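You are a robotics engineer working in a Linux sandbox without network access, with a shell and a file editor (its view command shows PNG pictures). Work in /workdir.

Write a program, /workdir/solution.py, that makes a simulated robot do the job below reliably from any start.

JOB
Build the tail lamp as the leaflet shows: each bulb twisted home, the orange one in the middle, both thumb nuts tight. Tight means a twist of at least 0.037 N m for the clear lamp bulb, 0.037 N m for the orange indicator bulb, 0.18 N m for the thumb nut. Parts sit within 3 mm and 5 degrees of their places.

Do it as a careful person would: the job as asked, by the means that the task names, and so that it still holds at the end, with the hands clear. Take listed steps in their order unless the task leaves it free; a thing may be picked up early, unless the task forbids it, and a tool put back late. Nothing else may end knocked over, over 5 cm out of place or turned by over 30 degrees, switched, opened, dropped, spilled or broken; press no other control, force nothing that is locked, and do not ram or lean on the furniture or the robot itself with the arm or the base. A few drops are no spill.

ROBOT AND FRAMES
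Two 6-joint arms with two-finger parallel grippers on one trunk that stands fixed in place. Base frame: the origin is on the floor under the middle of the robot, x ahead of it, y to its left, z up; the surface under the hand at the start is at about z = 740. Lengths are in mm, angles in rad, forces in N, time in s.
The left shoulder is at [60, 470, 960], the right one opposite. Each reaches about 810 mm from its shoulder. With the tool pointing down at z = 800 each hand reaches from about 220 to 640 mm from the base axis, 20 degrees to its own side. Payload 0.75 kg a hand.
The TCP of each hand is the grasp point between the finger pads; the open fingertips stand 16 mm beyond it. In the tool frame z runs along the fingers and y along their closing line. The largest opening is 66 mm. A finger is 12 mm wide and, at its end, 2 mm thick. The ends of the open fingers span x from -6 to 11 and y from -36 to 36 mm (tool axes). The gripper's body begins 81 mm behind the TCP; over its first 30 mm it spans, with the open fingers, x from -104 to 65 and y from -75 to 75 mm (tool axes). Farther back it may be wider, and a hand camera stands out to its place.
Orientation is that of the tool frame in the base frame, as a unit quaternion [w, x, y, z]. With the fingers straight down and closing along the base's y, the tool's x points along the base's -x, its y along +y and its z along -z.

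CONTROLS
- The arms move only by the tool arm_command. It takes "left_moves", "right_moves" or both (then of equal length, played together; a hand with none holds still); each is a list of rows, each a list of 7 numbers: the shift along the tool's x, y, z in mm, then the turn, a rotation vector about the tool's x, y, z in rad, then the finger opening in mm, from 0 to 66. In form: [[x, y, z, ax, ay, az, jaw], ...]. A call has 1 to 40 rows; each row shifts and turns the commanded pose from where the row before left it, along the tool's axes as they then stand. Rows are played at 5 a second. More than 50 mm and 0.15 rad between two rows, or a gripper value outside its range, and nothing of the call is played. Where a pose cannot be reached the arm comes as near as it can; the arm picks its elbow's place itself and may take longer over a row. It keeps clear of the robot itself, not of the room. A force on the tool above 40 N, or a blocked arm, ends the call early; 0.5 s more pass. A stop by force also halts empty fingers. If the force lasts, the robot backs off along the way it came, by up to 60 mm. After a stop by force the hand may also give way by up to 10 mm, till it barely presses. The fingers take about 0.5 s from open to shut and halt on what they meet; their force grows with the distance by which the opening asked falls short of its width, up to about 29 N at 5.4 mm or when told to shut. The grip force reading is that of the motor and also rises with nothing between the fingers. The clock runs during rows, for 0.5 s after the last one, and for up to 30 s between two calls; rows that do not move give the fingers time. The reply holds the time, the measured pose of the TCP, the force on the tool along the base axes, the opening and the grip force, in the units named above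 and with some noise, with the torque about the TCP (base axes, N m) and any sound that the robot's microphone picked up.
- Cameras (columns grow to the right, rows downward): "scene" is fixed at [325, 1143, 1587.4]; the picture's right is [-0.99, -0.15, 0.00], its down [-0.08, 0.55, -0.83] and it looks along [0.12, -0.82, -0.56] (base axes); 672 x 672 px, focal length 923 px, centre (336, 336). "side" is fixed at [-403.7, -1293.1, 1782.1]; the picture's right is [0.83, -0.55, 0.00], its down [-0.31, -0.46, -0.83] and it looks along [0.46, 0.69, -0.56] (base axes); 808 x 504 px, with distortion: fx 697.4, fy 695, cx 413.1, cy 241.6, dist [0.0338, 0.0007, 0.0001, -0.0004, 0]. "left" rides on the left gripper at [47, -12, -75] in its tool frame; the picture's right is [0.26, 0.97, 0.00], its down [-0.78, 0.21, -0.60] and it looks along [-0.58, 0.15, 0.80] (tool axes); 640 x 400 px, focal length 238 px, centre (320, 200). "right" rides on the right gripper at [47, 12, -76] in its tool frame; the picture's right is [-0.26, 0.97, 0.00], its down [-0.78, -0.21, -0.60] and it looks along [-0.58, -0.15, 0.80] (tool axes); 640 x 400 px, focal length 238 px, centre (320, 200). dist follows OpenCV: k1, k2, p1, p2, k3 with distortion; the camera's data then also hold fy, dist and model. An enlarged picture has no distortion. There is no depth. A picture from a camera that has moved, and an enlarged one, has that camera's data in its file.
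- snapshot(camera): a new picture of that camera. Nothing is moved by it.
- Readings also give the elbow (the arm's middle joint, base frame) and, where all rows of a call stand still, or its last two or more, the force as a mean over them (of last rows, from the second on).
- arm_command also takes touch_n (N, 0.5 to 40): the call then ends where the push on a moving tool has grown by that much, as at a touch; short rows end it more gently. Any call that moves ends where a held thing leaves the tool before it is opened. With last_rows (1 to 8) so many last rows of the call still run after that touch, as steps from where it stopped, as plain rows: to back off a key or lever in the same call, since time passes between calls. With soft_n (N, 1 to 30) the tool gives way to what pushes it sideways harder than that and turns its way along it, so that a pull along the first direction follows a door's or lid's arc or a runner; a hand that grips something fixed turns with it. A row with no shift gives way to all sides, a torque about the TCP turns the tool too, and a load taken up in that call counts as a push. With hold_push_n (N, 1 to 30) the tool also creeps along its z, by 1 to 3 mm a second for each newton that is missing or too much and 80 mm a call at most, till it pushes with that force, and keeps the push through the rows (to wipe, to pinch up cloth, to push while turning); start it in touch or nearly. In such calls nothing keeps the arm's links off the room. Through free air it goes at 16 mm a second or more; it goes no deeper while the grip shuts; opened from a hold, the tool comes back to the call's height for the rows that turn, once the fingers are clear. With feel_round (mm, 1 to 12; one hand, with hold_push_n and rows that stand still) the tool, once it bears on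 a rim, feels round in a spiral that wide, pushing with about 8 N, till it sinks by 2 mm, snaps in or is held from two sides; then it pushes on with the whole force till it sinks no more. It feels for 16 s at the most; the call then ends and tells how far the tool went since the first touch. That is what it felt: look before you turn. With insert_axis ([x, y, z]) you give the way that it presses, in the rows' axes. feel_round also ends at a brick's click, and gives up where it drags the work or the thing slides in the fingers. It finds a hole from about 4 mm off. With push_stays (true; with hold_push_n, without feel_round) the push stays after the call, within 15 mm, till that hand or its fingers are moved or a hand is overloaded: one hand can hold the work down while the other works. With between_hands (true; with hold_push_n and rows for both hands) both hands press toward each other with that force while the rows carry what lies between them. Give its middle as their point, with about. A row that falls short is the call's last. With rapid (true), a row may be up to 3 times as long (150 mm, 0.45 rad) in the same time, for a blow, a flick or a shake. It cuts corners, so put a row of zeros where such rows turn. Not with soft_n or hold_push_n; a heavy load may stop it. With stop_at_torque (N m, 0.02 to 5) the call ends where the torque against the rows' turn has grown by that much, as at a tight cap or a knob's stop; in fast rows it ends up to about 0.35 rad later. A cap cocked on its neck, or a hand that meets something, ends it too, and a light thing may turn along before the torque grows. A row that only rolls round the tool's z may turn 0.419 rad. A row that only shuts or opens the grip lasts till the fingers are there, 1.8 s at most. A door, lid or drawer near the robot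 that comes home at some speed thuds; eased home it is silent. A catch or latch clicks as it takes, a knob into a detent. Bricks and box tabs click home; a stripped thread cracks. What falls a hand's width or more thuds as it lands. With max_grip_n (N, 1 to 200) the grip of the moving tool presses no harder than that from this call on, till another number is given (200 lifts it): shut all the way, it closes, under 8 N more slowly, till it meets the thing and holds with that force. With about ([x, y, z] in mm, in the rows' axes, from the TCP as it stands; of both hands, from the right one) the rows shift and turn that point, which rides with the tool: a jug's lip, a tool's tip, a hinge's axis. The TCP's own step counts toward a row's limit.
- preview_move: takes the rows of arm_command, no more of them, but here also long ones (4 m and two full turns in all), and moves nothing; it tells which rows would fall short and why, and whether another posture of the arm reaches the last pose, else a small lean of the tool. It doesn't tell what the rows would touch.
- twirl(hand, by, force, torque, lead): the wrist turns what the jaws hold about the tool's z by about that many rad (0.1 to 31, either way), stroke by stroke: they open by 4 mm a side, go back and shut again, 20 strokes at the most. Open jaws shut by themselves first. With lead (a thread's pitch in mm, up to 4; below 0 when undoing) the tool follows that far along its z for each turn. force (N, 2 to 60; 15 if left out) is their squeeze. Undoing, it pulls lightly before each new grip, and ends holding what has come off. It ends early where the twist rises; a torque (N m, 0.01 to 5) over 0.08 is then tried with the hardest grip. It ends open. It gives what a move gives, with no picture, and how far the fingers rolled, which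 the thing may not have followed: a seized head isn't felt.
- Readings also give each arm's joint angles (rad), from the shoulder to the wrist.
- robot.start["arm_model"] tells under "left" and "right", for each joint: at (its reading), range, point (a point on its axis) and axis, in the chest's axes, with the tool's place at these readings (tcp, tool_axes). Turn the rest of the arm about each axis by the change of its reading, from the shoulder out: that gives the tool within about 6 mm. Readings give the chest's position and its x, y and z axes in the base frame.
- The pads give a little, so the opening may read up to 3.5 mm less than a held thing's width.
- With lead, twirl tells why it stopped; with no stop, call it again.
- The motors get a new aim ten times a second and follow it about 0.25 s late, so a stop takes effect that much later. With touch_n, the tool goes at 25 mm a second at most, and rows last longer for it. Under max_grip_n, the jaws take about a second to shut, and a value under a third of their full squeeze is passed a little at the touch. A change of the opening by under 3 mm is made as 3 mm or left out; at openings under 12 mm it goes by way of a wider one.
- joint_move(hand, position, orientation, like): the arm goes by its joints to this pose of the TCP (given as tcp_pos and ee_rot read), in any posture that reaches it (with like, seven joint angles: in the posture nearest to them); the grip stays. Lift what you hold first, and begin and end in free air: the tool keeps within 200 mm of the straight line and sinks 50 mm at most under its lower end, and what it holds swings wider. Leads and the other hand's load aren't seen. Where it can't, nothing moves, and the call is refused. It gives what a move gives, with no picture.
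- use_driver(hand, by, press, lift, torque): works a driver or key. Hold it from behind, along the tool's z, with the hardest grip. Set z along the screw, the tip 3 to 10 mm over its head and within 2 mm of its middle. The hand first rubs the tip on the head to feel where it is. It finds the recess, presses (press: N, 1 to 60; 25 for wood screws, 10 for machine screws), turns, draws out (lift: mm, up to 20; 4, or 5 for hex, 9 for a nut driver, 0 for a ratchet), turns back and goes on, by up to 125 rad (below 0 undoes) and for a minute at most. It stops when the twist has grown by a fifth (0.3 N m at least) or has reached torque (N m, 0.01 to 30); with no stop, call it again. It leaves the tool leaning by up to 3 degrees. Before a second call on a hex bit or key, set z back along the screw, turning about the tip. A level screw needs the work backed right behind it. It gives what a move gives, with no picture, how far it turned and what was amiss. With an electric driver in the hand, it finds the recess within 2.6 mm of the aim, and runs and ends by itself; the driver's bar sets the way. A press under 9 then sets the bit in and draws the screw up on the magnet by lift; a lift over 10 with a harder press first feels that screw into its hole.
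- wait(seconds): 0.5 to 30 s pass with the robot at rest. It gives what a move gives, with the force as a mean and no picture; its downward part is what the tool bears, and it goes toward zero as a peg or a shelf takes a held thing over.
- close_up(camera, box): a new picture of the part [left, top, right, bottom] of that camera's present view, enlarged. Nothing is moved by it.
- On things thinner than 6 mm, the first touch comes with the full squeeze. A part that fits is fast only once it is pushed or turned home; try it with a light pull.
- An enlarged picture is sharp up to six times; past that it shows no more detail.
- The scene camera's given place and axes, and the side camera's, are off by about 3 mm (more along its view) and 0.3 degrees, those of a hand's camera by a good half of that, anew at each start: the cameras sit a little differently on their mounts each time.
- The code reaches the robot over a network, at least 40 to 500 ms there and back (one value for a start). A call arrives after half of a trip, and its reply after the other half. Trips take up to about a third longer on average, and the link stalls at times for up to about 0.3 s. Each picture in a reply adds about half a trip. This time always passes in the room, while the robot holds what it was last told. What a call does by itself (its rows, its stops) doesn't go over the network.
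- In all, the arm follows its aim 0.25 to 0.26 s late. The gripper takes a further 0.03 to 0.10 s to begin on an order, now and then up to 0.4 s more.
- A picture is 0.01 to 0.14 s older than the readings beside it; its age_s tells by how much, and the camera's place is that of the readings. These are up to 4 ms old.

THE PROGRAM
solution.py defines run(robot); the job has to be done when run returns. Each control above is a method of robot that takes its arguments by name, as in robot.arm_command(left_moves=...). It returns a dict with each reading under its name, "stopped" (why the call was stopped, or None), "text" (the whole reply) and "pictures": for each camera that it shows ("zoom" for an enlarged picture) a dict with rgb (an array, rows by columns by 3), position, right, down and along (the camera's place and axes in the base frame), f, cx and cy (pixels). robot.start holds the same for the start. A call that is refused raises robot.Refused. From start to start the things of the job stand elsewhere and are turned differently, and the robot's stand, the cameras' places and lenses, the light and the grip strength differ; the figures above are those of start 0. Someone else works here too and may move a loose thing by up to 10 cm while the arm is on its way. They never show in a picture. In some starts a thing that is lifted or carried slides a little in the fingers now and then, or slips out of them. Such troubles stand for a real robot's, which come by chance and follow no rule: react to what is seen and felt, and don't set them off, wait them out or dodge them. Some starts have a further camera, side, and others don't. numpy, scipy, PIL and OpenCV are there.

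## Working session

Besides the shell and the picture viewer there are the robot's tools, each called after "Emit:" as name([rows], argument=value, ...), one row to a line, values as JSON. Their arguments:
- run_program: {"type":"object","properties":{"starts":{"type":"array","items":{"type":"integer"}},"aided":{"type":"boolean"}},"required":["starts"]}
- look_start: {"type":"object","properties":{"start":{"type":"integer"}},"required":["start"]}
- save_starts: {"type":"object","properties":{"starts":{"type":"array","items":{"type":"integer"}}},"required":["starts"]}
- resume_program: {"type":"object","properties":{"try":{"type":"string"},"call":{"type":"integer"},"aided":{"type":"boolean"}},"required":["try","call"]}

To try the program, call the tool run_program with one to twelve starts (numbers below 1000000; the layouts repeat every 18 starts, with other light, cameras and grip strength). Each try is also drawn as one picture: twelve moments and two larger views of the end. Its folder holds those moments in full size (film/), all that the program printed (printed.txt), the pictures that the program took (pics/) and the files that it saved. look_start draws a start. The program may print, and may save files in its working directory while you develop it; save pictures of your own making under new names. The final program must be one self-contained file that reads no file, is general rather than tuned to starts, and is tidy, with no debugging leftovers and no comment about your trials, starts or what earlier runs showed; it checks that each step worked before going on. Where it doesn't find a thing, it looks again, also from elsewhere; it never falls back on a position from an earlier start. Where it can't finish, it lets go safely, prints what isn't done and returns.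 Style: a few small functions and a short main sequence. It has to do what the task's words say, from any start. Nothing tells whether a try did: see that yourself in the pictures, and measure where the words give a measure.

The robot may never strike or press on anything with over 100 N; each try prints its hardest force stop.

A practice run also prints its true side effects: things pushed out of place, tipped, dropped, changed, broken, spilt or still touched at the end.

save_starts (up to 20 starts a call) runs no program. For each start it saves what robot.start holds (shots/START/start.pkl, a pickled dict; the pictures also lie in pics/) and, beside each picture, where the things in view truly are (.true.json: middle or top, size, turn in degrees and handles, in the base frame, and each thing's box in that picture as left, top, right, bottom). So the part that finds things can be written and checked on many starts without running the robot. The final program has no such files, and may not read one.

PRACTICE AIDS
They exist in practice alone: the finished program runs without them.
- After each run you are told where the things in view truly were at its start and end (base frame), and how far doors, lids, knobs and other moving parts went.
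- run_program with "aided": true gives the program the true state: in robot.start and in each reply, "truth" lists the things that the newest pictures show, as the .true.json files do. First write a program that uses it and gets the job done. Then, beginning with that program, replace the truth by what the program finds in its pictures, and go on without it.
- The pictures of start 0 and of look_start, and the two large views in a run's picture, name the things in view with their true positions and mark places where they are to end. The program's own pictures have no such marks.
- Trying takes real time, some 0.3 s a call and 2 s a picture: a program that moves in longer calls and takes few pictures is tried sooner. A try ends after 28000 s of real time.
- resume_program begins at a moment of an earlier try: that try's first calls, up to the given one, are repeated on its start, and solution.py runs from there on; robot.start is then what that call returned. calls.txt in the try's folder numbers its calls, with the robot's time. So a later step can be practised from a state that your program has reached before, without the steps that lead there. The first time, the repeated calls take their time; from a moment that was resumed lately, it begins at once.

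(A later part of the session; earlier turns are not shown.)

```bash
cd /workdir && cat src/f_cal.py src/g_find.py src/h_steps.py src/i_main.py
```

```text
# ---------------------------------------------------------------- calibration

def adjust(arm, sightings, housing, slack):
    """Sets the arm's errors so that its sightings of the housing agree.

    Gives the housing's pose, which may move by slack, and how badly each sighting fits.
    """
    prior = np.diag(np.r_[DOUBT, slack, slack, slack / 200] ** -2.0)
    state = np.r_[arm.errors, 0, 0, 0]
    for tolerance in (1e4, 300, 30, 10, 10):
        arm.errors, placed = state[:-3], housing @ twist([*state[-3:-1], 0, 0, 0, state[-1]])
        A, b, misfits = prior.copy(), -prior @ state, []
        for joints, seen, information in sightings:
            tcp, links = chain(arm.shoulder, joints, arm.errors)
            found = tcp @ arm.eye @ seen
            by_mount = [untwist(inverse(seen) @ twist(e) @ seen) * 1e4 for e in np.eye(6) * 1e-4]
            J = np.c_[link_twists(links, found), np.transpose(by_mount), -np.eye(6)[:, [0, 1, 5]]]
            miss = untwist(inverse(found) @ placed)
            W = np.linalg.inv(np.linalg.inv(information + 1e-6 * np.eye(6)) + np.diag([.15] * 3 + [.001] * 3) ** 2)
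            misfits.append(miss @ W @ miss)
            W = W / (1 + misfits[-1] / tolerance)
            A, b = A + J.T @ W @ J, b + J.T @ W @ miss
        state = state + np.linalg.solve(A, b)
    return placed, np.array(misfits)


def varied_viewpoints(arm, target, count):
    """Views of a point, well above the parts, with joint angles as unlike each other as can be."""
    poses = viewpoints(arm, target, (190, 230, 280, 330), (0, 15, 30, 42, 52))
    joints, bulk = arm.joints(poses), spread(poses, arm.bulk())
    fit = ((arm.strain(poses) < 3) & (np.abs(joints[:, 3]) < 1.3) & (poses[:, 2, 2] < -0.7)
           & (bulk[..., 2].min(1) > TABLE + 90) & (Heights([], 30).headroom(poses, arm.bulk()) > 30)
           & (np.max(bulk[..., 0] - (bulk[..., 2] - TABLE) / 2, axis=1) < max(target[0], 520)))
    poses, joints = poses[fit], joints[fit] * [2, 1, 1, 1, 1.5, 0.5]
    chosen = [0]
    while len(chosen) < count:
        chosen.append(np.linalg.norm(joints[:, None] - joints[chosen], axis=2).min(1).argmax())
    return poses[chosen]


def calibrate(bench, arm, slack):
    """Finds how the arm differs from its readings, by looking at the housing from many sides."""
    placed, sightings, views, misfits = bench.housing.pose, [], [], np.empty(0)
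    stations = varied_viewpoints(arm, apply(placed, Z * DECK), 22)
    for T in sorted(stations[:12], key=lambda T: arm.joints(T)[5]) + list(stations[12:]):
        travel(bench, take_turn(bench, arm), T, 70)
        view = arm.look()
        fit = track(HOUSINGS, [view], placed, LOOSE)
        joints = nominal_joints(arm.shoulder, arm.reading)
        if fit.quality > 0.8 and fit.support > 60:
            views.append(view)
            sightings.append((joints, inverse(view.camera) @ fit.pose, fit.information))
            placed, misfits = adjust(arm, sightings, bench.housing.pose, slack)
        if np.sum(misfits < 25) >= 12:
            break
    if np.sum(misfits < 25) < 8:
        raise Trouble(f"the {arm.side} hand's views of the housing do not agree")
    for view, (joints, *_) in zip(views, sightings):
        view.camera = chain(arm.shoulder, joints, arm.errors)[0] @ arm.eye
    bench.housing.pose = placed
    return views


# ---------------------------------------------------------------- finding things

def overviews(bench):
    """Views of the middle of the bench: from the fixed cameras, then from the hands."""
    for camera in ("scene", "side"):
        if whole := bench.robot.start["pictures"].get(camera):
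            picture = enlarged(bench.robot, camera, View(whole, stated_camera(whole)), (400, 0, TABLE), 1.3)
            yield View(picture, stated_camera(picture))
    for arm, x, y in itertools.product(bench.arms, (330, 480), (0, 200)):
        yield look_at(bench, arm, [(x, y * arm.outward, TABLE)], 300)


def find_housing(bench):
    for view in overviews(bench):
        _, fit = candidates(HOUSINGS, [view], (120, -450), (720, 450), 5, LOOSE, 8)[0]
        if fit.quality > 0.8 and fit.support > 150:
            return flat(*fit.pose[:2, 3], yaw_of(fit.pose))
    raise Trouble("the housing is nowhere to be seen")


def heading_of(housing, views):
    """The direction from the housing's white plug to its other end."""
    def whiteness(end):
        spots = apply(housing, [[160 * end, y, 16] for y in (-6, 0, 6)])
        return np.median(np.concatenate([view.colours(spots) for view in views]).min(1))
    return housing[:3, 0] * min((-1, 1), key=whiteness)


def sweep(bench, rows):
    """Views of the whole bench, from the nearer the more rows of them there are."""
    xs, ys = np.linspace(250, 640, rows), np.linspace(100, 480, rows - 1)
    return [look_at(bench, arm, [(x, y * arm.outward, TABLE)], 1040 / rows)
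            for arm in bench.arms[::-1] for k, y in enumerate(ys) for x in xs[::(-1) ** k]]


def vacant(bench, T):
    return bench.heights(4).headroom(flat(*T[:2, 3], 0), np.zeros((1, 3))) > -1


def identify(bench, kind, T):
    """Takes a close look at a place, and notes the pose of any missing part of that kind that lies there."""
    points, span = apply(T, kind.points), 1.5 * kind.radius + 35
    points[:, 2] = TABLE + kind.level
    view = look_at(bench, bench.nearest_arm(T[:3, 3]), points, 145 + kind.radius / 2, np.clip(80 / kind.radius, 1, 1.6))
    for score, fit in candidates(kind, [view], T[:2, 3] - span, T[:2, 3] + span, 3):
        colour = colour_of(view, np.r_[fit.pose[:2, 3], TABLE + kind.level])
        wanted = [part for part in bench.missing() if part.kind is kind and part.colour in (None, colour)]
        if wanted and score > kind.sure and vacant(bench, fit.pose):
            wanted[0].pose = fit.pose


def two_views(bench, arm, kind, T):
    """Whole and enlarged views of a part from two sides."""
    points, whole, close = apply(T, kind.points), [], []
    for _ in range(2):
        whole.append(look_at(bench, arm, points, 170 + kind.radius / 3, unlike=whole))
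        close.append(arm.look(points.mean(0), kind.zoom ** 1.5))
    return whole, close


def identify_on_lamp(bench, part, T):
    """Notes the pose of a part that lies on the lamp, level or not, near the pose T."""
    kind, slack = part.kind, (4, 4, 6, 0.15, 0.15, 0.1)
    views, span = two_views(bench, bench.nearest_arm(T[:3, 3]), kind, T)[1], kind.radius + 45
    guesses = [fit.pose for floor in (DECK, 30, 60)
               for _, fit in candidates(kind, views, T[:2, 3] - span, T[:2, 3] + span, 2, slack, 6, floor)]
    others = [other.pose for other in bench.all(kind) if other.seated]
    guesses = [guess for guess in [T, *guesses] if all(gap(guess, other) > 20 for other in others)]
    if guesses and (fit := best_fit(kind.shape, views, guesses, slack, 6)).quality > 0.5:
        part.pose = fit.pose


def search(bench, views):
    """Looks closely wherever the views seem to show a missing part."""
    for kind in dict.fromkeys(part.kind for part in bench.missing()):
        for score, fit in candidates(kind, views, (140, -680), (740, 680), 16):
            if score > kind.sure / 7 and any(part.kind is kind for part in bench.missing()) and vacant(bench, fit.pose):
                identify(bench, kind, fit.pose)


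def locate(bench, part):
    """Looks for a part where it was last seen, then round that place, then all over the bench."""
    last, part.pose = part.pose, None
    if last is not None:
        if vacant(bench, last):
            identify(bench, part.kind, last)
        else:
            identify_on_lamp(bench, part, last)
    if last is not None and part.pose is None:
        places = np.clip(last[:2, 3] + circle(70, sides=6), (200, -600), (680, 600))
        search(bench, [look_at(bench, bench.nearest_arm(last[:3, 3]), [(x, y, TABLE)], 240) for x, y in places])
    if part.pose is None:
        search(bench, sweep(bench, 5))
    if part.pose is None:
        raise Trouble(f"the {part.name} is nowhere to be seen")


def survey(bench, housing):
    """Calibrates the arms and finds every part."""
    for part in bench.parts:
        part.pose = None
    for arm in bench.arms:
        park(bench, arm)
    housing.pose = find_housing(bench)
    views = calibrate(bench, bench.arms[0], 10) + calibrate(bench, bench.arms[1], 0.01)
    bench.heading = heading_of(housing.pose, views)
    bench.move_lamp(housing.pose)
    search(bench, views + sweep(bench, 4))
    for part in bench.parts:
        if part.pose is None and part.home is not None:
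            locate(bench, part)
    ahead = np.concatenate([apply(part.pose, part.kind.points)[:, 0] for part in bench.parts if part.pose is not None])
    bench.front, bench.back = ahead.min(), max(ahead.max(), bench.back)
    for a, b in itertools.combinations(bench.parts, 2):
        if a.name == b.name and (a.pose - b.pose)[:3, 3] @ bench.heading > 0:
            a.pose, b.pose = b.pose, a.pose


# ---------------------------------------------------------------- taking and putting

IN_HAND = (2, 0.3, 2, 0.05, 0.15, 0.03)


def seen(part, fit):
    if fit.quality < 0.38:
        raise Trouble(f"the {part.name} is not seen where it should be")
    return fit.pose


def refit_load(arm):
    """Sees how the part now sits in the fingers."""
    part = arm.load
    view = arm.look(part.pose[:3, 3], part.kind.zoom)
    guesses = [shift(0, 0, -slid) @ arm.tcp @ about(PAD[:3, 3], turn(Y * swung)) @ arm.in_hand
               for slid in (0, 5) for swung in (0, -0.2, 0.2)]
    part.pose = seen(part, best_fit(part.kind.shape, [view], guesses, IN_HAND, 4, arm.tcp))
    arm.in_hand = inverse(arm.tcp) @ part.pose


def bare(bench, views, newest):
    """Masks the parts in the lamp and the newest one, so that the views show only the housing."""
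    for view, part in itertools.product(views, bench.parts):
        if (part.seated or part is newest) and not (part.kind is BEZELS and bench.housing.kind is LAMPS):
            for box in part.kind.boxes:
                view.hide(apply(part.pose, box), 1)
    return views


def locate_lamp(bench):
    for part in bench.parts:
        if part.seated:
            part.pose = None
    locate(bench, bench.housing)
    bench.move_lamp(bench.housing.pose)


def grip(arm, part, squeeze):
    set_jaw(arm, 0, max_grip_n=squeeze)
    if abs(arm.width - part.kind.width) > 4:
        raise Trouble(f"the fingers closed to {arm.width} mm on what should be the {part.name}")


def release(arm, play=12):
    arm.unload()
    set_jaw(arm, min(arm.width + play, OPEN))
    rise(arm, 40)


def pick(bench, arm, part, hold):
    kind = part.kind
    take_turn(bench, arm).jaw = opening(kind)
    travel(bench, arm, part.pose @ hold, 12)
    part.pose = seen(part, Fit(kind.shape, [arm.look(part.pose[:3, 3], kind.zoom)], part.pose))
    descend(arm, part.pose @ hold, 1.2)
    in_hand = inverse(arm.tcp) @ part.pose
    in_hand[1, 3] = inverse(hold)[1, 3]
    grip(arm, part, kind.squeeze)
    arm.load, arm.in_hand = part, in_hand
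    rise(arm, 30)
    refit_load(arm)


def easiest(bench, arm, poses):
    """Tells at which of some poses the hand can best put its load."""
    cost = Effort(bench)(arm, poses @ inverse(arm.in_hand), arm.width + 5)
    if not np.isfinite(cost).any():
        raise Trouble(f"the {arm.load.name} cannot be put in place as it is held")
    return np.argmin(cost + np.linalg.norm(poses[:, :2, 3] - arm.load.pose[:2, 3], axis=1) / 50)


def put_down(bench, arm, spots):
    spots = np.concatenate(spots[:, None] @ arm.load.kind.sides)
    T = spots[easiest(bench, arm, spots)] @ inverse(arm.in_hand)
    travel(bench, arm, T)
    lower(arm, T)
    release(arm)


def fetch(bench, part, seats):
    """Gets a part into a hand that can take it to one of its seats, changing the grip on the way if need be."""
    for _ in range(5):
        locate(bench, part)
        arm, side, hold, spot = plan(bench, part, bench.housing.pose @ seats)
        part.pose = part.pose @ side
        pick(bench, arm, part, hold)
        if spot is None:
            return arm
        put_down(bench, arm, spot[None])
    raise Trouble(f"no grip gets the {part.name} to its place")


def bring(bench, part, seats):
    """Carries a part to just over one of its seats. Gives the arm and the pose of that seat."""
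    arm = fetch(bench, part, seats)
    seat = seats[easiest(bench, arm, bench.housing.pose @ seats)]
    travel(bench, arm, bench.housing.pose @ seat @ inverse(arm.in_hand), 16)
    refit_load(arm)
    fit = Fit(bench.housing.kind.shape, bare(bench, [arm.look()], part), bench.housing.pose, (1, 1, .3, .003, .003, .005), 2)
    if fit.count > 80:
        bench.move_lamp(seen(bench.housing, fit))
    return arm, bench.housing.pose @ seat


def confirm(bench, arm, part, proud=0.0):
    """Looks from two sides whether the part sits at its home, or stands proud of it by so much."""
    part.pose = bench.housing.pose @ shift(0, 0, proud) @ part.home
    whole, close = two_views(bench, arm, part.kind, part.pose)
    bench.move_lamp(seen(bench.housing, track(bench.housing.kind, bare(bench, whole, part), bench.housing.pose)))
    home = bench.housing.pose @ shift(0, 0, proud) @ part.home
    part.pose = seen(part, Fit(part.kind.shape, close, home, (4, 4, 4, 0.1, 0.1, 0.05)))
    off = max(gap(part.pose, home), np.abs(apply(part.pose - home, part.kind.boxes[0])[:, 2]).max())
    if off > 2.7:
        raise Trouble(f"the {part.name} sits {off:.0f} mm off its place")
    part.seated = True


# ---------------------------------------------------------------- the steps of the job

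def insert_bulb(bench, bulb):
    arm, seat = bring(bench, bulb, shift(0, 0, 1.5) @ bulb.home @ yaws(24))
    descend(arm, shift(0, 0, 17) @ seat @ inverse(arm.in_hand), 0.6)
    if lower(arm, seat @ inverse(arm.in_hand)) > 6:
        raise Trouble(f"the {bulb.name} does not go into its socket")
    release(arm, 14)
    confirm(bench, arm, bulb, 1)


def seat_lens(bench, lens):
    """Dips one corner of the lens into its pocket, slides it into the pocket's corner and lets the rest sink."""
    arm, seat = bring(bench, lens, lens.home @ yaws(2))
    corner = np.array([31.6, 31.6, 0])
    tipped = about(corner, turn(unit(np.cross(Z, corner)) * 8 * DEG)) @ inverse(arm.in_hand)
    descend(arm, seat @ shift(-2.5, -2.5, 8) @ tipped)
    settle(arm, seat @ shift(-2.5, -2.5, 1.2) @ tipped, 1, 1)
    shove(arm, seat @ shift(1.6, 1.6, 1.2) @ tipped, seat[:3, :2].T)
    release(arm)
    confirm(bench, arm, lens)


def lay_bezel(bench, bezel):
    """Sets the bezel over the tops of the lenses, down which it slides."""
    arm, seat = bring(bench, bezel, shift(0, 0, 55.5) @ yaws(2))
    descend(arm, shift(0, 0, 7) @ seat @ inverse(arm.in_hand), 0.6)
    lower(arm, seat @ inverse(arm.in_hand))
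    release(arm, 5.5)
    bench.housing.kind = LAMPS
    confirm(bench, arm, bezel)


def start_nut(bench, nut):
    arm, seat = bring(bench, nut, shift(0, 0, 7.5) @ nut.home @ yaws(24))
    travel(bench, arm, shift(0, 0, 40) @ seat @ inverse(arm.in_hand))
    stud = flat(*seat[:2, 3], 0)
    view = arm.look(apply(stud, Z * STUD_TOP), 2.5)
    view.hide(apply(nut.pose, NUT.solids[0]))
    seat[:2, 3] = seen(bench.housing, Fit(STUD, [view], stud, reach=3))[:2, 3]
    descend(arm, shift(0, 0, 11) @ seat @ inverse(arm.in_hand), 0.6)
    if lower(arm, seat @ inverse(arm.in_hand)) > 3.5:
        raise Trouble("the nut does not go on to its stud")
    release(arm, 10)
    confirm(bench, arm, nut, 7.5)


KNOB_LEVEL, KNOB_JAW = 44.0, 38.0


def steady(bench, arm):
    """Holds the housing by the stud, or the nut on it, at the arm's own end, leaning out of the other hand's way."""
    nut = max(bench.all(NUTS), key=lambda nut: (bench.housing.pose @ nut.home)[1, 3] * arm.outward)
    poses = bench.housing.pose @ shift(nut.home[0, 3], 0, KNOB_LEVEL) @ grips(yaws(12))
    outward = -poses[:, :3, 2] @ bench.housing.pose[:3, 0] * np.sign(nut.home[0, 3])
    take_turn(bench, arm).jaw = opening(NUTS)
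    cost = Effort(bench, nut if nut.seated else None)(arm, poses, arm.jaw) - 8 * np.minimum(outward, 0.55)
    travel(bench, arm, poses[cost.argmin()], 12)
    descend(arm, poses[cost.argmin()])
    set_jaw(arm, 0, max_grip_n=15)
    if arm.width < 4:
        raise Trouble("the fingers missed the stud")


def stroke_range(bench, arm, part):
    """Where the hand begins a stroke round a part, and how far it can roll from there.

    A hand that has to lean to reach the part rolls only while it closes nearly along its lean.
    """
    other, effort, rolls = bench.other(arm), Effort(bench, part), np.arange(-2.7, 2.71, 0.1)
    knob, obstacle = flat(*part.pose[:2, 3], 0, KNOB_LEVEL), apply(other.tcp, other.bulk())
    for lean in np.arange(0, 25, 1.5) * DEG:
        T = knob @ turn(unit(np.cross(Z, arm.shoulder - knob[:3, 3])) * lean) @ DOWN @ shift(0, 0, -PAD[2, 3])
        poses = np.array([T @ turn(Z * roll) for roll in rolls - arm.joints(T)[5]])
        clearance = np.linalg.norm(spread(poses, GRIPPER_BODY)[:, :, None] - obstacle, axis=-1).min((1, 2))
        usable = (np.isfinite(effort(arm, poses, KNOB_JAW)) & (arm.strain(poses) < 4.5) & (clearance > 40)
                  & (lean * (1 - np.abs(np.sin(rolls))) < 1.6 * DEG))
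        runs = np.flatnonzero(np.diff(np.r_[0, usable, 0])).reshape(-1, 2)
        first, end = max(runs, key=np.ptp, default=(0, 0))
        if end - first > 6:
            return poses[first], rolls[end - 1] - rolls[first]
    raise Trouble(f"no hand can twist the {part.name}")


def roll(arm, angle):
    """Turns the hand about its own axis, and tells the torque that holds it back."""
    drive(arm, [arm.aim @ turn(Z * angle * share) for share in (0.5, 1)], rest=3)
    return arm.torque


def stroke(arm, part, length, idle):
    """Turns a part with one grip and rolls back open. Tells how far it went and whether it stuck."""
    squeeze, step, firm = (200, 0.25, 0.26) if part.kind is NUTS else (25, 0.125, 0.17)
    grip(arm, part, squeeze)
    turned, stuck = 0, False
    while not stuck and turned + step <= length:
        angle = step if turned > 0.2 else 0.125
        turned, stuck = turned + angle, roll(arm, angle) - idle > firm
    set_jaw(arm, KNOB_JAW)
    roll(arm, -turned)
    return turned, stuck


def screw(arm, part, start, length):
    """Turns a part until it sticks, and sticks again at once under a new grip."""
    idle = np.mean([roll(arm, 0.125) for _ in range(4)])
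    roll(arm, -0.5)
    left, was_stuck = 50 if part.kind is NUTS else 3.5, False
    while left > 0:
        settle(arm, start)
        turned, stuck = stroke(arm, part, length, idle)
        if was_stuck and stuck and turned < 0.3:
            return
        left, was_stuck = left - turned, stuck
    raise Trouble(f"the {part.name} turns without getting tight")


def tighten(bench, part):
    """One hand twists a bulb or a nut home while the other steadies the housing."""
    arm = bench.nearest_arm(apply(bench.housing.pose, 20 * part.home[0, 3] * X))
    steady(bench, bench.other(arm))
    start, length = stroke_range(bench, arm, part)
    arm.jaw = KNOB_JAW
    travel(bench, arm, start @ turn(Z * length / 2), 12)
    guesses = [shift(0, 0, proud) @ bench.housing.pose @ part.home for proud in (0, 4, 8)]
    fit = best_fit(part.kind.shape, [arm.look(part.pose[:3, 3], 2)], guesses, (3, 3, 2, 0.003, 0.003, 0.1))
    start[:2, 3] += (seen(part, fit) - part.pose)[:2, 3]
    descend(arm, start)
    screw(arm, part, start, length)
    rise(arm, 40)
    release(bench.other(arm))
    confirm(bench, arm, part)


# ---------------------------------------------------------------- the job

def let_go(bench):
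    """Frees both hands; what they carry is put down on the bench."""
    for arm in bench.arms:
        if arm.load:
            put_down(bench, arm, free_spots(bench, arm.load))
        elif arm.jaw == 0:
            release(arm)


def attempt(bench, step, part):
    """Does a step; after trouble it frees the hands, finds the lamp anew and tries again."""
    for again in range(6):
        try:
            let_go(bench)
            if again and step is not survey:
                locate_lamp(bench)
            step(bench, part)
            return True
        except (Trouble, bench.robot.Refused) as trouble:
            print(f"{step.__name__}, {part.name}: {trouble}")
    return False


def leaflet(bench):
    return [(survey, bench.housing),
            *((step, bulb) for bulb in bench.all(BULBS) for step in (insert_bulb, tighten)),
            *((seat_lens, lens) for lens in bench.all(LENSES)),
            (lay_bezel, *bench.all(BEZELS)),
            *((step, nut) for nut in bench.all(NUTS) for step in (start_nut, tighten))]


def run(robot):
    bench = Bench(robot)
    steps = leaflet(bench)
    while steps and attempt(bench, *steps[0]):
        steps.pop(0)
    for step, part in steps:
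        print(f"Not done: {step.__name__}, {part.name}")
    let_go(bench)
    for arm in bench.arms:
        park(bench, arm)
```

```bash
cd /workdir && cat dev/h1.py dev/mk.sh tmp/ed.py tmp/fv.py; ls runs | tail -20; free -m; df -h /workdir | tail -1
```

```text
# ---- dev tracing
import pickle, time, builtins, sys, base64, traceback
LOG=open('log.txt','a'); G=globals(); B=[None]; NOW=[0]; TRUTH={}
def log(*a): builtins.print(f'{NOW[0]:6.0f}',*a,file=LOG,flush=True)
def print(*a): log('!!',*a); builtins.print(f'{NOW[0]:.0f}',*a)
np.set_printoptions(precision=1,suppress=True,linewidth=200)
def dv(A,B): return untwist(inverse(A)@B)*[1,1,1,57.3,57.3,57.3]
def wrap(owner,name):
    def deco(f):
        old=G[name] if owner is None else getattr(owner,name)
        def new(*a,**k): return f(old,*a,**k)
        new.__name__=name
        G.__setitem__(name,new) if owner is None else setattr(owner,name,new)
    return deco
@wrap(View,'__init__')
def _(old,self,picture,camera): old(self,picture,camera); self.raw={k:picture[k] for k in('rgb','f','cx','cy')}
@wrap(Fit,'__init__')
def _(old,self,shape,views,guess,*a,**k): old(self,shape,views,guess,*a,**k); self.shape,self.views,self.guess,self.opts=shape,views,guess,(a,k)
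NP=[0]; SH=dict(HOUSING=HOUSING,BEZEL=BEZEL,BLOCK=BLOCK,NUT=NUT,STUD=STUD,LAMP=LAMP,LENS=LENS,BULB=BULB)
def keep(tag,fit):
    NP[0]+=1; sh=[k for k,v in G.items() if v is fit.shape][0]
    pickle.dump(dict(shape=sh,pose=fit.pose,guess=fit.guess,opts=fit.opts,q=fit.quality,truth=TRUTH.get('t'),views=[({**v.raw,'rgb':cv2.imencode('.png',v.raw['rgb'])[1]},v.camera,np.packbits(v.free>0)) for v in fit.views]),open(f'f{NP[0]:03d}_{tag}_{sh}.pk','wb'))
    return f'#{NP[0]}'
def near(name,T):
    ts=[t for t in TRUTH.get('t') or [] if t['name'].split()[-1]==name.split()[-1]]
    t=min(ts,key=lambda t:np.linalg.norm(t['centre']-T[:3,3]),default=None)
    return '' if t is None else f"true {np.array(t['centre'])} y{t['yaw']:.0f} t{t['tilt']}"
class Spy:
    def __init__(s,r): s.r,s.start,s.Refused,s.n=r,r.start,r.Refused,0
    def __getattr__(s,name):
        def call(**k):
            r=getattr(s.r,name)(**k); s.n+=1; NOW[0]=r.get('time_s',NOW[0])
            if r.get('truth') and r.get('pictures'): TRUTH['t']=r['truth']
            x=' '.join(l for l in r['text'].split('\n') if any(w in l.lower() for w in('sound','heard','thud','crack','click')))
            if x or r.get('stopped'): log('  ~~',r.get('stopped'),x[:200])
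            return r
        return call
@wrap(None,'seen')
def _(old,part,fit,*a):
    who=sys._getframe(2).f_code.co_name
    log(f'  {who} {part.name} q{fit.quality:.2f} n{fit.support:.0f} at',fit.pose[:3,3],'d',dv(fit.guess if part.pose is None or fit.shape is STUD else part.pose,fit.pose),near(part.name,fit.pose),keep(who,fit)); return old(part,fit,*a)
@wrap(None,'candidates')
def _(old,kind,views,*a,**k):
    r=old(kind,views,*a,**k)
    if len(views)==1: log('  cand',[n for n,v in G.items() if v is kind][0],r[0][1].pose[:2,3],' '.join(f'{s:.2f}/{f.quality:.2f}' for s,f in r[:3]),keep('cand',r[0][1]))
    return r
@wrap(None,'plan')
def _(old,bench,part,seats):
    r=arm,side,hold,spot=old(bench,part,seats); log('  plan',arm.side,'q',arm.joints(part.pose@side@hold),'lean',np.degrees(np.arccos(-(part.pose@hold)[2,2]-1e-9)).round(),None if spot is None else spot[:2,3]); return r
@wrap(None,'settle')
def _(old,arm,T,*a):
    n=arm.robot.n
    try: return old(arm,T,*a)
    finally:
        if a[:2]!=(2,9) and arm.robot.n>n or arm.robot.n>n+6: log(f'    settle {arm.side} {arm.robot.n-n}x',arm.miss(T)*[1,1,1,57,57,57],'Fz',arm.push)
@wrap(None,'lower')
def _(old,arm,T): r=old(arm,T); log('  lower',arm.miss(T)*[1,1,1,57,57,57],'Fz',arm.push,'q',arm.joints(T)); return r
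@wrap(None,'shove')
def _(old,arm,T,w): n=arm.robot.n; old(arm,T,w); m=arm.miss(T); log(f'  shove {arm.robot.n-n}x',w@m[:3],m[2:]*[1,57,57,57],'Fz',arm.push)
@wrap(None,'glide')
def _(old,arm,T): m=arm.miss(T); old(arm,T); log('    glide',m[:3],'->',arm.miss(T)[:3])
@wrap(None,'set_jaw')
def _(old,arm,jaw,**k):
    old(arm,jaw,**k)
    if jaw==0 and not ROLL: log('  grip',arm.side,arm.width,arm.reply[arm.side+'_grip_force'])
ROLL=[]
@wrap(None,'roll')
def _(old,arm,a): r=old(arm,a); ROLL.append(f'{r*100:.0f}'+(f'(w{arm.width} g{arm.reply[arm.side+"_grip_force"]})' if ROLL[-1:]==['|'] else '')); return r
@wrap(None,'stroke')
def _(old,arm,*a):
    start=arm.tcp; ROLL.append('|')
    try: return old(arm,*a)
    finally: log('   stroke',' '.join(ROLL),arm.miss(start)[:3]); ROLL.clear()
@wrap(None,'stroke_range')
def _(old,bench,arm,part): r=old(bench,arm,part); log('  range',arm.side,arm.joints(r[0]),round(r[1],1),'lean',np.degrees(np.arccos(-r[0][2,2]-1e-9)).round()); return r
@wrap(None,'calibrate')
def _(old,bench,arm,s): r=old(bench,arm,s); log('  cal',arm.side,len(r),arm.errors[JOINT_LINKS]/DEG); return r
def dump(bench,k):
    d=dict(k=k,arms=[{n:v for n,v in a.__dict__.items() if n not in('robot','reply','load')} for a in bench.arms],parts=[(p.pose,p.seated) for p in bench.parts],b={n:getattr(bench,n) for n in('front','back','heading')},lamp=bench.housing.kind is LAMPS,pics={k:{**p,'rgb':p['rgb'].shape} for k,p in bench.robot.start['pictures'].items()},model=bench.robot.start['arm_model'])
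    bench.robot.wait(seconds=.5); pickle.dump(d,open(f'step{k}.pkl','wb'))
@wrap(Bench,'__init__')
def _(old,bench,robot):
    robot=Spy(robot); B[0]=bench
    if 'STATE' not in G: return old(bench,robot)
    d=pickle.loads(base64.b64decode(STATE)); robot.start['arm_model']=d['model']; robot.start['pictures']={k:{**p,'rgb':np.zeros(p['rgb'],np.uint8)} for k,p in d['pics'].items()}
    old(bench,robot); bench.__dict__.update(d['b']); G['FIRST']=d['k']
    for a,x in zip(bench.arms,d['arms']): a.__dict__.update(x)
    for p,x in zip(bench.parts,d['parts']): p.pose,p.seated=x
    if d['lamp']: bench.housing.kind=LAMPS
@wrap(None,'attempt')
def _(old,bench,step,part):
    k=leaflet(bench).index((step,part))
    if k<G.get('FIRST',0) or k>G.get('LAST',99): return True
    if k: dump(bench,k)
    log(f'== {k} {step.__name__} {part.name} (call {bench.robot.n})')
    try: return old(bench,step,part)
    except Exception: log(traceback.format_exc()); raise
#!/bin/bash
cd /workdir; cat src/*.py > dev/lib.py; cp dev/lib.py solution.py
for f in "$@"; do
 if [[ $f == *.pkl ]]; then echo "STATE='$(base64 -w0 $f)'" >> solution.py; else cat $f >> solution.py; fi
done
python3 -m py_compile solution.py
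def sub(f,*pairs):
    f='/workdir/'+f; s=open(f).read()
    for a,b in zip(pairs[::2],pairs[1::2]):
        if isinstance(a,tuple): i=s.index(a[0]); j=s.index(a[1],i) if a[1] else len(s); s=s[:i]+b+s[j:]
        else: assert a in s,a; s=s.replace(a,b)
    open(f,'w').write(s)
"""fv.py cols crop run:num ...  -> tmp/a.png"""
import sys,pickle,glob,os; sys.path[:0]=['/workdir/dev','/workdir/tmp']
import lib; from lib import *; from mont import mont
np.set_printoptions(precision=1,suppress=True,linewidth=200)
def dv(A,B): return untwist(inverse(A)@B)*[1,1,1,57.3,57.3,57.3]
class D(dict): __getattr__=dict.get
def ld(f):
    if ':' in f: r,n=f.split(':'); f=glob.glob(f'/workdir/runs/{r.replace("_","_start")}/f{int(n):03d}_*.pk')[0]
    d=D(pickle.load(open(f,'rb'))); V=[]
    for raw,cam,free in d.views:
        raw['rgb']=cv2.imdecode(raw['rgb'],1); v=View(raw,cam); v.rgb=raw['rgb']; v.free=np.unpackbits(free)[:v.free.size].reshape(v.free.shape).astype(np.float32); V.append(v)
    d['views']=V; d['S']=getattr(lib,d.shape); d['id']=f.split('/')[-2].replace('start','')+':'+str(int(os.path.basename(f)[1:4])); return d
def draw(v,shape,T,size=320,txt='',margin=1.35,dots=True):
    P,N=shape.outline(apply(inverse(T),v.camera[:3,3])); U=v.project(apply(T,P)); Uc=np.clip(U,0,v.free.shape[::-1]); c=(Uc.min(0)+Uc.max(0))/2; sc=size/(np.ptp(Uc,axis=0).max()*margin)
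    im=v.rgb[:,:,::-1].copy(); im[v.free<.5]=im[v.free<.5]*.7+[50,0,0]
    M=np.c_[np.eye(2)*sc,size/2-c*sc]; im=cv2.warpAffine(im,M,(size,size),flags=cv2.INTER_CUBIC)
    for u in (U*sc+M[:,2])[:len(U)*dots]:
        if np.abs(u).max()<5000: cv2.circle(im,tuple(int(round(x)) for x in u),1,(0,255,0),-1)
    cv2.putText(im,txt,(3,14),0,.5,(0,255,255),1); return im
def files(pat): return sorted(glob.glob('/workdir/runs/'+pat+'.pk'))
if __name__=='__main__':
    mont([draw(v,d.S,d.pose,int(sys.argv[2]),f'{d.id} q{d.q:.2f}') for d in map(ld,sys.argv[3:]) for v in d.views],int(sys.argv[1]),'/workdir/tmp/a.png')
036_start13
037_start13
038_start36
038_start37
038_start39
038_start41
038_start43
038_start47
038_start50
038_start52
039_start13
039_start4
040_start0
040_start1
040_start12
040_start14
040_start16
040_start17
040_start3
040_start7
               total        used        free      shared  buff/cache   available
Mem:            3984         265        3799          13          86        3718
Swap:              0           0           0
/dev/vda        252G  4.5G   77G   6% /
```

```bash
cd /workdir && for s in 7 16 12 3; do echo "--- $s"; grep -E '==|!!|~~' runs/040_start$s/log.txt | cut -c1-150; done
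```

```text
--- 7
     0 == 0 survey housing (call 0)
   370 == 1 insert_bulb clear bulb (call 126)
   424 == 2 tighten clear bulb (call 163)
   551 == 3 insert_bulb orange bulb (call 232)
   599 !! insert_bulb, orange bulb: the right hand stays 19 mm off its aim
   723 !! insert_bulb, orange bulb: the orange bulb does not go into its socket
   788 !! insert_bulb, orange bulb: the orange bulb is not seen where it should be
   828 !! insert_bulb, orange bulb: the right hand stays 45 mm off its aim
   858 !! insert_bulb, orange bulb: the right hand stays 46 mm off its aim
   888 !! insert_bulb, orange bulb: the right hand stays 43 mm off its aim
   888 !! Not done: insert_bulb, orange bulb
   888 !! Not done: tighten, orange bulb
   888 !! Not done: insert_bulb, clear bulb
   888 !! Not done: tighten, clear bulb
   888 !! Not done: seat_lens, red lens
   888 !! Not done: seat_lens, orange lens
   888 !! Not done: seat_lens, clear lens
   888 !! Not done: lay_bezel, bezel
   888 !! Not done: start_nut, nut
   888 !! Not done: tighten, nut
   888 !! Not done: start_nut, nut
   888 !! Not done: tighten, nut
--- 16
     0 == 0 survey housing (call 0)
   376 == 1 insert_bulb clear bulb (call 128)
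   439 == 2 tighten clear bulb (call 169)
   580 !! tighten, clear bulb: the clear bulb turns without getting tight
   704 !! tighten, clear bulb: the clear bulb turns without getting tight
   828 !! tighten, clear bulb: the clear bulb turns without getting tight
   966 == 3 insert_bulb orange bulb (call 419)
  1023 !! insert_bulb, orange bulb: the right hand stays 19 mm off its aim
  1173 !! insert_bulb, orange bulb: the orange bulb sits 6 mm off its place
  1224   ~~ stopped in row 6 (right hand): the held thing left the tool; the commanded pose is now the measured one 
  1224 !! insert_bulb, orange bulb: the orange bulb slipped out of the fingers
  1420 !! insert_bulb, orange bulb: no hand can get at the orange bulb
  1475 !! insert_bulb, orange bulb: no hand can get at the orange bulb
  1513 !! insert_bulb, orange bulb: no hand can get at the orange bulb
  1513 !! Not done: insert_bulb, orange bulb
  1513 !! Not done: tighten, orange bulb
  1513 !! Not done: insert_bulb, clear bulb
  1513 !! Not done: tighten, clear bulb
  1513 !! Not done: seat_lens, red lens
  1513 !! Not done: seat_lens, orange lens
  1513 !! Not done: seat_lens, clear lens
  1513 !! Not done: lay_bezel, bezel
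  1513 !! Not done: start_nut, nut
  1513 !! Not done: tighten, nut
  1513 !! Not done: start_nut, nut
  1513 !! Not done: tighten, nut
--- 12
     0 == 0 survey housing (call 0)
   389 == 1 insert_bulb clear bulb (call 124)
   457 == 2 tighten clear bulb (call 159)
   608 == 3 insert_bulb orange bulb (call 234)
   733 == 4 tighten orange bulb (call 295)
   850 == 5 insert_bulb clear bulb (call 347)
   944 == 6 tighten clear bulb (call 397)
  1062 == 7 seat_lens red lens (call 453)
  1138 == 8 seat_lens orange lens (call 493)
  1211 == 9 seat_lens clear lens (call 533)
  1271 == 10 lay_bezel bezel (call 566)
  1302 !! lay_bezel, bezel: the bezel cannot be put in place as it is held
  1386 == 11 start_nut nut (call 632)
  1461 == 12 tighten nut (call 669)
  1938   ~~ stopped in row 4 (right hand): the held thing left the tool; the commanded pose is now the measured one 
  1938 !! tighten, nut: stopped in row 4 (right hand): the held thing left the tool; the commanded pose is now the measured one
  2075   ~~ stopped in row 5 (right hand): the held thing left the tool; the commanded pose is now the measured one 
  2075 !! tighten, nut: stopped in row 5 (right hand): the held thing left the tool; the commanded pose is now the measured one
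  2200   ~~ stopped in row 5 (right hand): the held thing left the tool; the commanded pose is now the measured one 
  2200 !! tighten, nut: stopped in row 5 (right hand): the held thing left the tool; the commanded pose is now the measured one
  2305 == 13 start_nut nut (call 1074)
  2401 !! start_nut, nut: the housing is not seen where it should be
  2463 !! start_nut, nut: the housing is not seen where it should be
  2519 !! start_nut, nut: the housing is not seen where it should be
  2578 !! start_nut, nut: the housing is not seen where it should be
  2634 !! start_nut, nut: the housing is not seen where it should be
  2694 !! start_nut, nut: the housing is not seen where it should be
  2694 !! Not done: start_nut, nut
  2694 !! Not done: tighten, nut
--- 3
     0 == 0 survey housing (call 0)
   669 !! survey, housing: the clear lens is nowhere to be seen
  1074 == 1 insert_bulb clear bulb (call 402)
  1172 == 2 tighten clear bulb (call 465)
  1289 == 3 insert_bulb orange bulb (call 525)
  1376 == 4 tighten orange bulb (call 576)
  1477 !! tighten, orange bulb: the orange bulb turns without getting tight
  1578 == 5 insert_bulb clear bulb (call 682)
  1640 == 6 tighten clear bulb (call 719)
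  1787 !! tighten, clear bulb: the clear bulb turns without getting tight
  1902 == 7 seat_lens red lens (call 864)
  1951 == 8 seat_lens orange lens (call 895)
  2000 == 9 seat_lens clear lens (call 933)
  2054 == 10 lay_bezel bezel (call 972)
  2122 == 11 start_nut nut (call 1015)
  2189 == 12 tighten nut (call 1054)
  2614   ~~ stopped in row 3 (left hand): the held thing left the tool; the commanded pose is now the measured one 
  2614 !! tighten, nut: stopped in row 3 (left hand): the held thing left the tool; the commanded pose is now the measured one
  2694   ~~ stopped in row 5 (left hand): the held thing left the tool; the commanded pose is now the measured one 
  2694 !! tighten, nut: stopped in row 5 (left hand): the held thing left the tool; the commanded pose is now the measured one
  2773   ~~ stopped in row 4 (left hand): the held thing left the tool; the commanded pose is now the measured one 
  2773 !! tighten, nut: stopped in row 4 (left hand): the held thing left the tool; the commanded pose is now the measured one
  2878 == 13 start_nut nut (call 1414)
  2952 !! start_nut, nut: the housing is not seen where it should be
  3035 == 14 tighten nut (call 1510)
```

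```bash
cd /workdir && awk '/== 3 /{p=1} p' runs/040_start7/log.txt | grep -v -E 'cand|glide' | cut -c1-175 | head -50
```

```text
   551 == 3 insert_bulb orange bulb (call 232)
   554   plan right q [ 0.9  0.5  2.2 -0.3  0.4 -2. ] lean 9.0 None
   558   pick orange bulb q0.72 n89 at [ 264.5 -262.3  753.2] d [-0.1  0.4 -0.6  0.4 -0.  -0.1] true [ 275. -263.  751.] y42 t80 #22
   563     settle right 2x [ 0.   0.3 -0.7  0.2 -0.1 -0.1] Fz 3.4
   565   grip right 24.8 12.0
   567   refit_load orange bulb q0.84 n82 at [ 264.5 -257.3  782.2] d [ 2.2 -1.6 -0.3  3.5  0.2  1.8] true [ 275. -259.  783.] y45 t80 #23
   577   refit_load orange bulb q0.82 n80 at [325.1 -53.  821.8] d [-1.3  0.7  1.  -0.2 -0.8  0.3] true [323. -54. 812.] y-173 t2 #24
   599     settle right 20x [ -0.7  -1.1 -19.1  -0.9   0.5   0.3] Fz 4.2
   599 !! insert_bulb, orange bulb: the right hand stays 19 mm off its aim
   660   lower [ 1.2  0.3  1.4 -0.2 -0.4  0. ] Fz 3.3 q [1.  0.9 1.4 0.5 0.9 2.3]
   672   plan right q [1.  0.8 1.6 0.7 0.6 2.2] lean 18.0 None
   678   pick orange bulb q0.81 n40 at [229.4 -33.7 753.2] d [-0.3  1.5  0.3 -3.7 -0.9  0.7] true [227. -25. 751.] y136 t80 #27
   694     settle right 6x [-0.4 -0.4 -0.1 -0.1  0.3 -0.2] Fz 0.9
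   696   grip right 24.8 13.1
   698   refit_load orange bulb q0.84 n78 at [229.5 -34.8 779.4] d [ 2.2 -0.2 -1.8  0.4  0.8  0.5] true [228. -26. 780.] y136 t79 #28
   704   refit_load orange bulb q0.81 n76 at [321.  -48.8 941.3] d [-0.8  0.1  0.9  0.  -0.5  0.1] true [319. -48. 931.] y-163 t14 #29
   716     settle right 4x [-0.4 -0.1  0.3  0.1  0.3 -0.3] Fz 5.0
   723   lower [ -0.2  -0.9 -14.   -0.4   0.    0.4] Fz 5.6 q [ 1.4  1.   1.5 -1.3  1.1  2.4]
   723 !! insert_bulb, orange bulb: the orange bulb does not go into its socket
   766   lower [ 5.3  0.2  2.2  0.5 -0.8 -0.7] Fz 10.3 q [0.7 0.9 1.3 0.4 0.7 2. ]
   781   plan right q [ 0.6  1.   1.4  1.2  0.8 -1.8] lean 44.0 None
   788   pick orange bulb q0.00 n0 at [406.1 -69.6 753.2] d [0. 0. 0. 0. 0. 0.] true [403. -59. 751.] y131 t80 #32
   788 !! insert_bulb, orange bulb: the orange bulb is not seen where it should be
   799   plan right q [0.6 1.  1.4 1.2 0.8 1.4] lean 41.0 None
   813   pick orange bulb q0.85 n33 at [406.6 -68.9 753.2] d [-0.5  1.3 -0.8  0.8  0.2 -0.2] true [403. -59. 751.] y131 t80 #35
   828     settle right 2x [ 23.7 -37.3  -9.3  -1.7   0.1  -0.8] Fz 25.2
   828 !! insert_bulb, orange bulb: the right hand stays 45 mm off its aim
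   839   plan right q [0.6 0.9 1.5 1.1 0.7 1.6] lean 35.0 None
   844   pick orange bulb q0.73 n16 at [392.9 -75.2 753.2] d [-0.1  0.7  0.3  0.7  0.2 -0.1] true [392. -65. 751.] y167 t80 #38
   858     settle right 2x [ 20.6 -40.2  -6.6  -1.8   0.6  -0.7] Fz 27.6
   858 !! insert_bulb, orange bulb: the right hand stays 46 mm off its aim
   868   plan right q [0.6 0.9 1.5 1.1 0.6 1.6] lean 35.0 None
   874   pick orange bulb q0.75 n15 at [395.8 -76.5 753.2] d [ 0.   0.2  0.4 -0.4 -0.1  0.1] true [396. -66. 751.] y161 t80 #41
   888     settle right 2x [ 17.8 -38.4  -6.5  -1.5   0.8  -0.7] Fz 24.1
   888 !! insert_bulb, orange bulb: the right hand stays 43 mm off its aim
   888 !! Not done: insert_bulb, orange bulb
   888 !! Not done: tighten, orange bulb
   888 !! Not done: insert_bulb, clear bulb
   888 !! Not done: tighten, clear bulb
   888 !! Not done: seat_lens, red lens
   888 !! Not done: seat_lens, orange lens
   888 !! Not done: seat_lens, clear lens
   888 !! Not done: lay_bezel, bezel
   888 !! Not done: start_nut, nut
   888 !! Not done: tighten, nut
   888 !! Not done: start_nut, nut
   888 !! Not done: tighten, nut
```

```bash
cd /workdir && ls runs/040_start7/film runs/040_start7 | head -40; cat runs/040_start7/printed.txt | tail -5; sed -n 232,275p runs/040_start7/calls.txt | cut -c1-130; awk '/== 3 /{p=1} p' runs/040_start7/log.txt | grep -v -E 'cand' | cut -c1-175 | head -16
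```

```text
runs/040_start7:
calls.txt
f001_cand_HOUSING.pk
f002_cand_BEZEL.pk
f003_cand_BLOCK.pk
f004_cand_NUT.pk
f005_cand_LENS.pk
f006_cand_LENS.pk
f007_cand_LENS.pk
f008_cand_BULB.pk
f009_cand_BULB.pk
f010_cand_BULB.pk
f011_cand_BULB.pk
f012_pick_BULB.pk
f013_refit_load_BULB.pk
f014_refit_load_BULB.pk
f015_bring_HOUSING.pk
f016_confirm_HOUSING.pk
f017_confirm_BULB.pk
f018_tighten_BULB.pk
f019_confirm_HOUSING.pk
f020_confirm_BULB.pk
f021_cand_BULB.pk
f022_pick_BULB.pk
f023_refit_load_BULB.pk
f024_refit_load_BULB.pk
f025_cand_HOUSING.pk
f026_cand_BULB.pk
f027_pick_BULB.pk
f028_refit_load_BULB.pk
f029_refit_load_BULB.pk
f030_cand_HOUSING.pk
f031_cand_BULB.pk
f032_pick_BULB.pk
f033_cand_HOUSING.pk
f034_cand_BULB.pk
f035_pick_BULB.pk
f036_cand_HOUSING.pk
f037_cand_BULB.pk
f038_pick_BULB.pk
888 Not done: lay_bezel, bezel
888 Not done: start_nut, nut
888 Not done: tighten, nut
888 Not done: start_nut, nut
888 Not done: tighten, nut
232 550.8 s wait
233 554.0 s arm_command
234 554.1 s close_up
235 557.5 s arm_command
236 557.5 s close_up
237 558.9 s arm_command
238 561.1 s arm_command
239 562.3 s arm_command
240 563.4 s arm_command
241 565.2 s arm_command
242 567.0 s arm_command
243 567.1 s close_up
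244 575.8 s arm_command
245 576.6 s arm_command
246 576.7 s close_up
247 576.8 s snapshot
248 578.2 s arm_command
249 579.4 s arm_command
250 580.6 s arm_command
251 581.7 s arm_command
252 582.9 s arm_command
253 584.1 s arm_command
254 584.8 s arm_command
255 585.6 s arm_command
256 586.4 s arm_command
257 587.1 s arm_command
258 587.9 s arm_command
259 588.6 s arm_command
260 589.4 s arm_command
261 590.2 s arm_command
262 590.9 s arm_command
263 591.7 s arm_command
264 592.5 s arm_command
265 593.2 s arm_command
266 594.0 s arm_command
267 594.8 s arm_command
268 595.5 s arm_command
269 596.3 s arm_command
270 597.1 s arm_command
271 597.8 s arm_command
272 598.6 s arm_command
273 599.4 s arm_command
274 605.6 s arm_command
275 607.0 s arm_command
   551 == 3 insert_bulb orange bulb (call 232)
   554   plan right q [ 0.9  0.5  2.2 -0.3  0.4 -2. ] lean 9.0 None
   558   pick orange bulb q0.72 n89 at [ 264.5 -262.3  753.2] d [-0.1  0.4 -0.6  0.4 -0.  -0.1] true [ 275. -263.  751.] y42 t80 #22
   559     glide [-0.3 -4.2  0. ] -> [-0.4  1.1 -1.3]
   561     glide [ -0.4   1.1 -50.6] -> [0.  4.  0.2]
   563     settle right 2x [ 0.   0.3 -0.7  0.2 -0.1 -0.1] Fz 3.4
   565   grip right 24.8 12.0
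   567     glide [ 0.  0. 30.] -> [-0.  -2.5 -1.2]
   567   refit_load orange bulb q0.84 n82 at [ 264.5 -257.3  782.2] d [ 2.2 -1.6 -0.3  3.5  0.2  1.8] true [ 275. -259.  783.] y45 t80 #23
   577   refit_load orange bulb q0.82 n80 at [325.1 -53.  821.8] d [-1.3  0.7  1.  -0.2 -0.8  0.3] true [323. -54. 812.] y-173 t2 #24
   578     glide [-4.8  3.3  0. ] -> [-4.4  2.3  4.2]
   584     glide [  0.1  -0.9 -22.1] -> [ -0.3   0.2 -16.9]
   599     settle right 20x [ -0.7  -1.1 -19.1  -0.9   0.5   0.3] Fz 4.2
   599 !! insert_bulb, orange bulb: the right hand stays 19 mm off its aim
   660   lower [ 1.2  0.3  1.4 -0.2 -0.4  0. ] Fz 3.3 q [1.  0.9 1.4 0.5 0.9 2.3]
   663     glide [ 0.  0. 40.] -> [-0.1  1.9  2.7]
```

```bash
cd /workdir; ls runs/040_start7/film; ls runs/040_start7/*.png runs/040_start7/pics | head -8; python3 tmp/fv.py 3 400 040_7:24 040_7:29 040_7:35
```

```text
00_0s.png
01_32s.png
02_68s.png
03_106s.png
04_146s.png
05_194s.png
06_271s.png
07_368s.png
08_467s.png
09_578s.png
10_754s.png
11_895s.png
runs/040_start7/film.png

runs/040_start7/pics:
000_left.json
000_left.png
000_right.json
000_right.png
000_scene.json
```

View /workdir/runs/040_start7/film/09_578s.png

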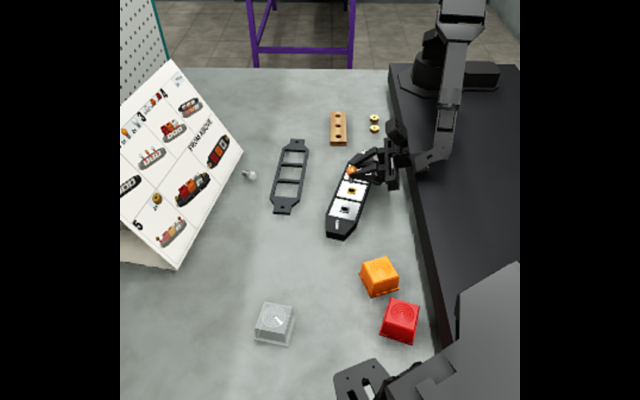

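```bash
cd /workdir && awk '$1>=699 && $1<=830' runs/040_start7/log.txt | cut -c1-170 | grep -v cand; echo; awk '$1>=966 && $1<=1230' runs/040_start16/log.txt | cut -c1-170 | grep -v -E 'cand|glide'
```

```text
   704   refit_load orange bulb q0.81 n76 at [321.  -48.8 941.3] d [-0.8  0.1  0.9  0.  -0.5  0.1] true [319. -48. 931.] y-163 t14 #29
   706     glide [-0.3 -0.4  0. ] -> [-0.2 -2.6 10.3]
   711     glide [   0.5   -0.8 -135.4] -> [-1.9 13.8  7.2]
   716     settle right 4x [-0.4 -0.1  0.3  0.1  0.3 -0.3] Fz 5.0
   723   lower [ -0.2  -0.9 -14.   -0.4   0.    0.4] Fz 5.6 q [ 1.4  1.   1.5 -1.3  1.1  2.4]
   723 !! insert_bulb, orange bulb: the orange bulb does not go into its socket
   766   lower [ 5.3  0.2  2.2  0.5 -0.8 -0.7] Fz 10.3 q [0.7 0.9 1.3 0.4 0.7 2. ]
   771     glide [ 0.  0. 40.] -> [-2.4  7.1 12.7]
   781   plan right q [ 0.6  1.   1.4  1.2  0.8 -1.8] lean 44.0 None
   788   pick orange bulb q0.00 n0 at [406.1 -69.6 753.2] d [0. 0. 0. 0. 0. 0.] true [403. -59. 751.] y131 t80 #32
   788 !! insert_bulb, orange bulb: the orange bulb is not seen where it should be
   799   plan right q [0.6 1.  1.4 1.2 0.8 1.4] lean 41.0 None
   813   pick orange bulb q0.85 n33 at [406.6 -68.9 753.2] d [-0.5  1.3 -0.8  0.8  0.2 -0.2] true [403. -59. 751.] y131 t80 #35
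   815     glide [8.1 9.8 0. ] -> [-12.6  16.5  20.5]
   825     glide [  -0.6    1.1 -194.4] -> [ 25.8 -35.7  -7.2]
   828     settle right 2x [ 23.7 -37.3  -9.3  -1.7   0.1  -0.8] Fz 25.2
   828 !! insert_bulb, orange bulb: the right hand stays 45 mm off its aim

   966 == 3 insert_bulb orange bulb (call 419)
   970   plan right q [0.6 0.5 2.2 0.5 0.5 1.8] lean 9.0 None
   982   pick orange bulb q0.78 n90 at [ 255.2 -269.7  753.2] d [-0.   0.2  0.2 -1.2 -0.3  0.2] true [ 252. -261.  751.] y122 t80 #29
   990     settle right 1x [-0.6  0.2 -0.8  0.1  0.1 -0.1] Fz 5.0
   992   grip right 24.8 13.6
   994   refit_load orange bulb q0.84 n81 at [ 256.4 -268.9  783.9] d [ 1.   0.4  1.2 -3.   0.2 -1.3] true [ 252. -260.  783.] y129 t81 #30
  1000   refit_load orange bulb q0.76 n73 at [305.5 -23.7 884.7] d [-0.9 -0.2  2.7  0.7 -1.9  0.4] true [301. -26. 875.] y-158 t3 #31
  1023     settle right 20x [ -0.4  -3.5 -18.7  -0.5   0.3   0.2] Fz 5.7
  1023 !! insert_bulb, orange bulb: the right hand stays 19 mm off its aim
  1085   lower [ 0.5  0.2 -0.1  0.2  0.1  0.1] Fz 4.3 q [1.  0.8 1.5 0.3 0.9 1.9]
  1098   plan right q [0.9 0.8 1.8 1.3 0.7 0.7] lean 41.0 None
  1104   pick orange bulb q0.79 n95 at [241.2 -71.1 753.1] d [ 0.   0.   0.   0.1 -0.  -0. ] true [230. -64. 751.] y161 t80 #34
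  1121     settle right 5x [ 0.2  0.3  0.3 -0.2  0.5 -0.2] Fz 3.3
  1123   grip right 25.0 12.8
  1125   refit_load orange bulb q0.40 n37 at [245.4 -70.6 782.1] d [-0.9 -0.   0.3 -4.4 10.8 -1.5] true [230. -60. 779.] y-151 t80 #35
  1132   refit_load orange bulb q0.74 n65 at [302.1  23.5 912.9] d [ -0.2   2.8  -4.3  -2.8 -14.5  -2.8] true [296.  28. 904.] y-1 t20 #36
  1149     settle right 5x [ 0.3  0.4 -0.1 -0.2 -0.  -0. ] Fz 0.8
  1161   lower [ 0.3  2.8  1.   0.8 -0.4 -0.3] Fz 7.1 q [ 0.8  0.9  1.3  0.8  1.  -1.8]
  1173   confirm housing q0.98 n394 at [300.5 -24.1 740.3] d [-0.1  3.6  0.2 -0.  -0.   0. ] true [299. -34. 763.] y117 t0 #37
  1173   confirm orange bulb q0.83 n76 at [300.6 -24.5 775.6] d [-0.5  3.7 -5.5  0.8 -0.5  0.1] true [295. -26. 771.] y2 t0 #38
  1173 !! insert_bulb, orange bulb: the orange bulb sits 6 mm off its place
  1200   plan right q [0.9 0.9 1.3 0.6 0.9 1.3] lean 28.0 None
  1205   pick orange bulb q0.72 n61 at [300.4 -25.4 773.1] d [ 0.2  0.6  0.  -0.   0.   0.1] true [295. -26. 771.] y2 t0 #39
  1219     settle right 4x [-0.4  0.5  0.8  0.1  0.1  0.2] Fz 1.3
  1221   grip right 24.2 15.8
  1224   ~~ stopped in row 6 (right hand): the held thing left the tool; the commanded pose is now the measured one 
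  1224 !! insert_bulb, orange bulb: the orange bulb slipped out of the fingers
```

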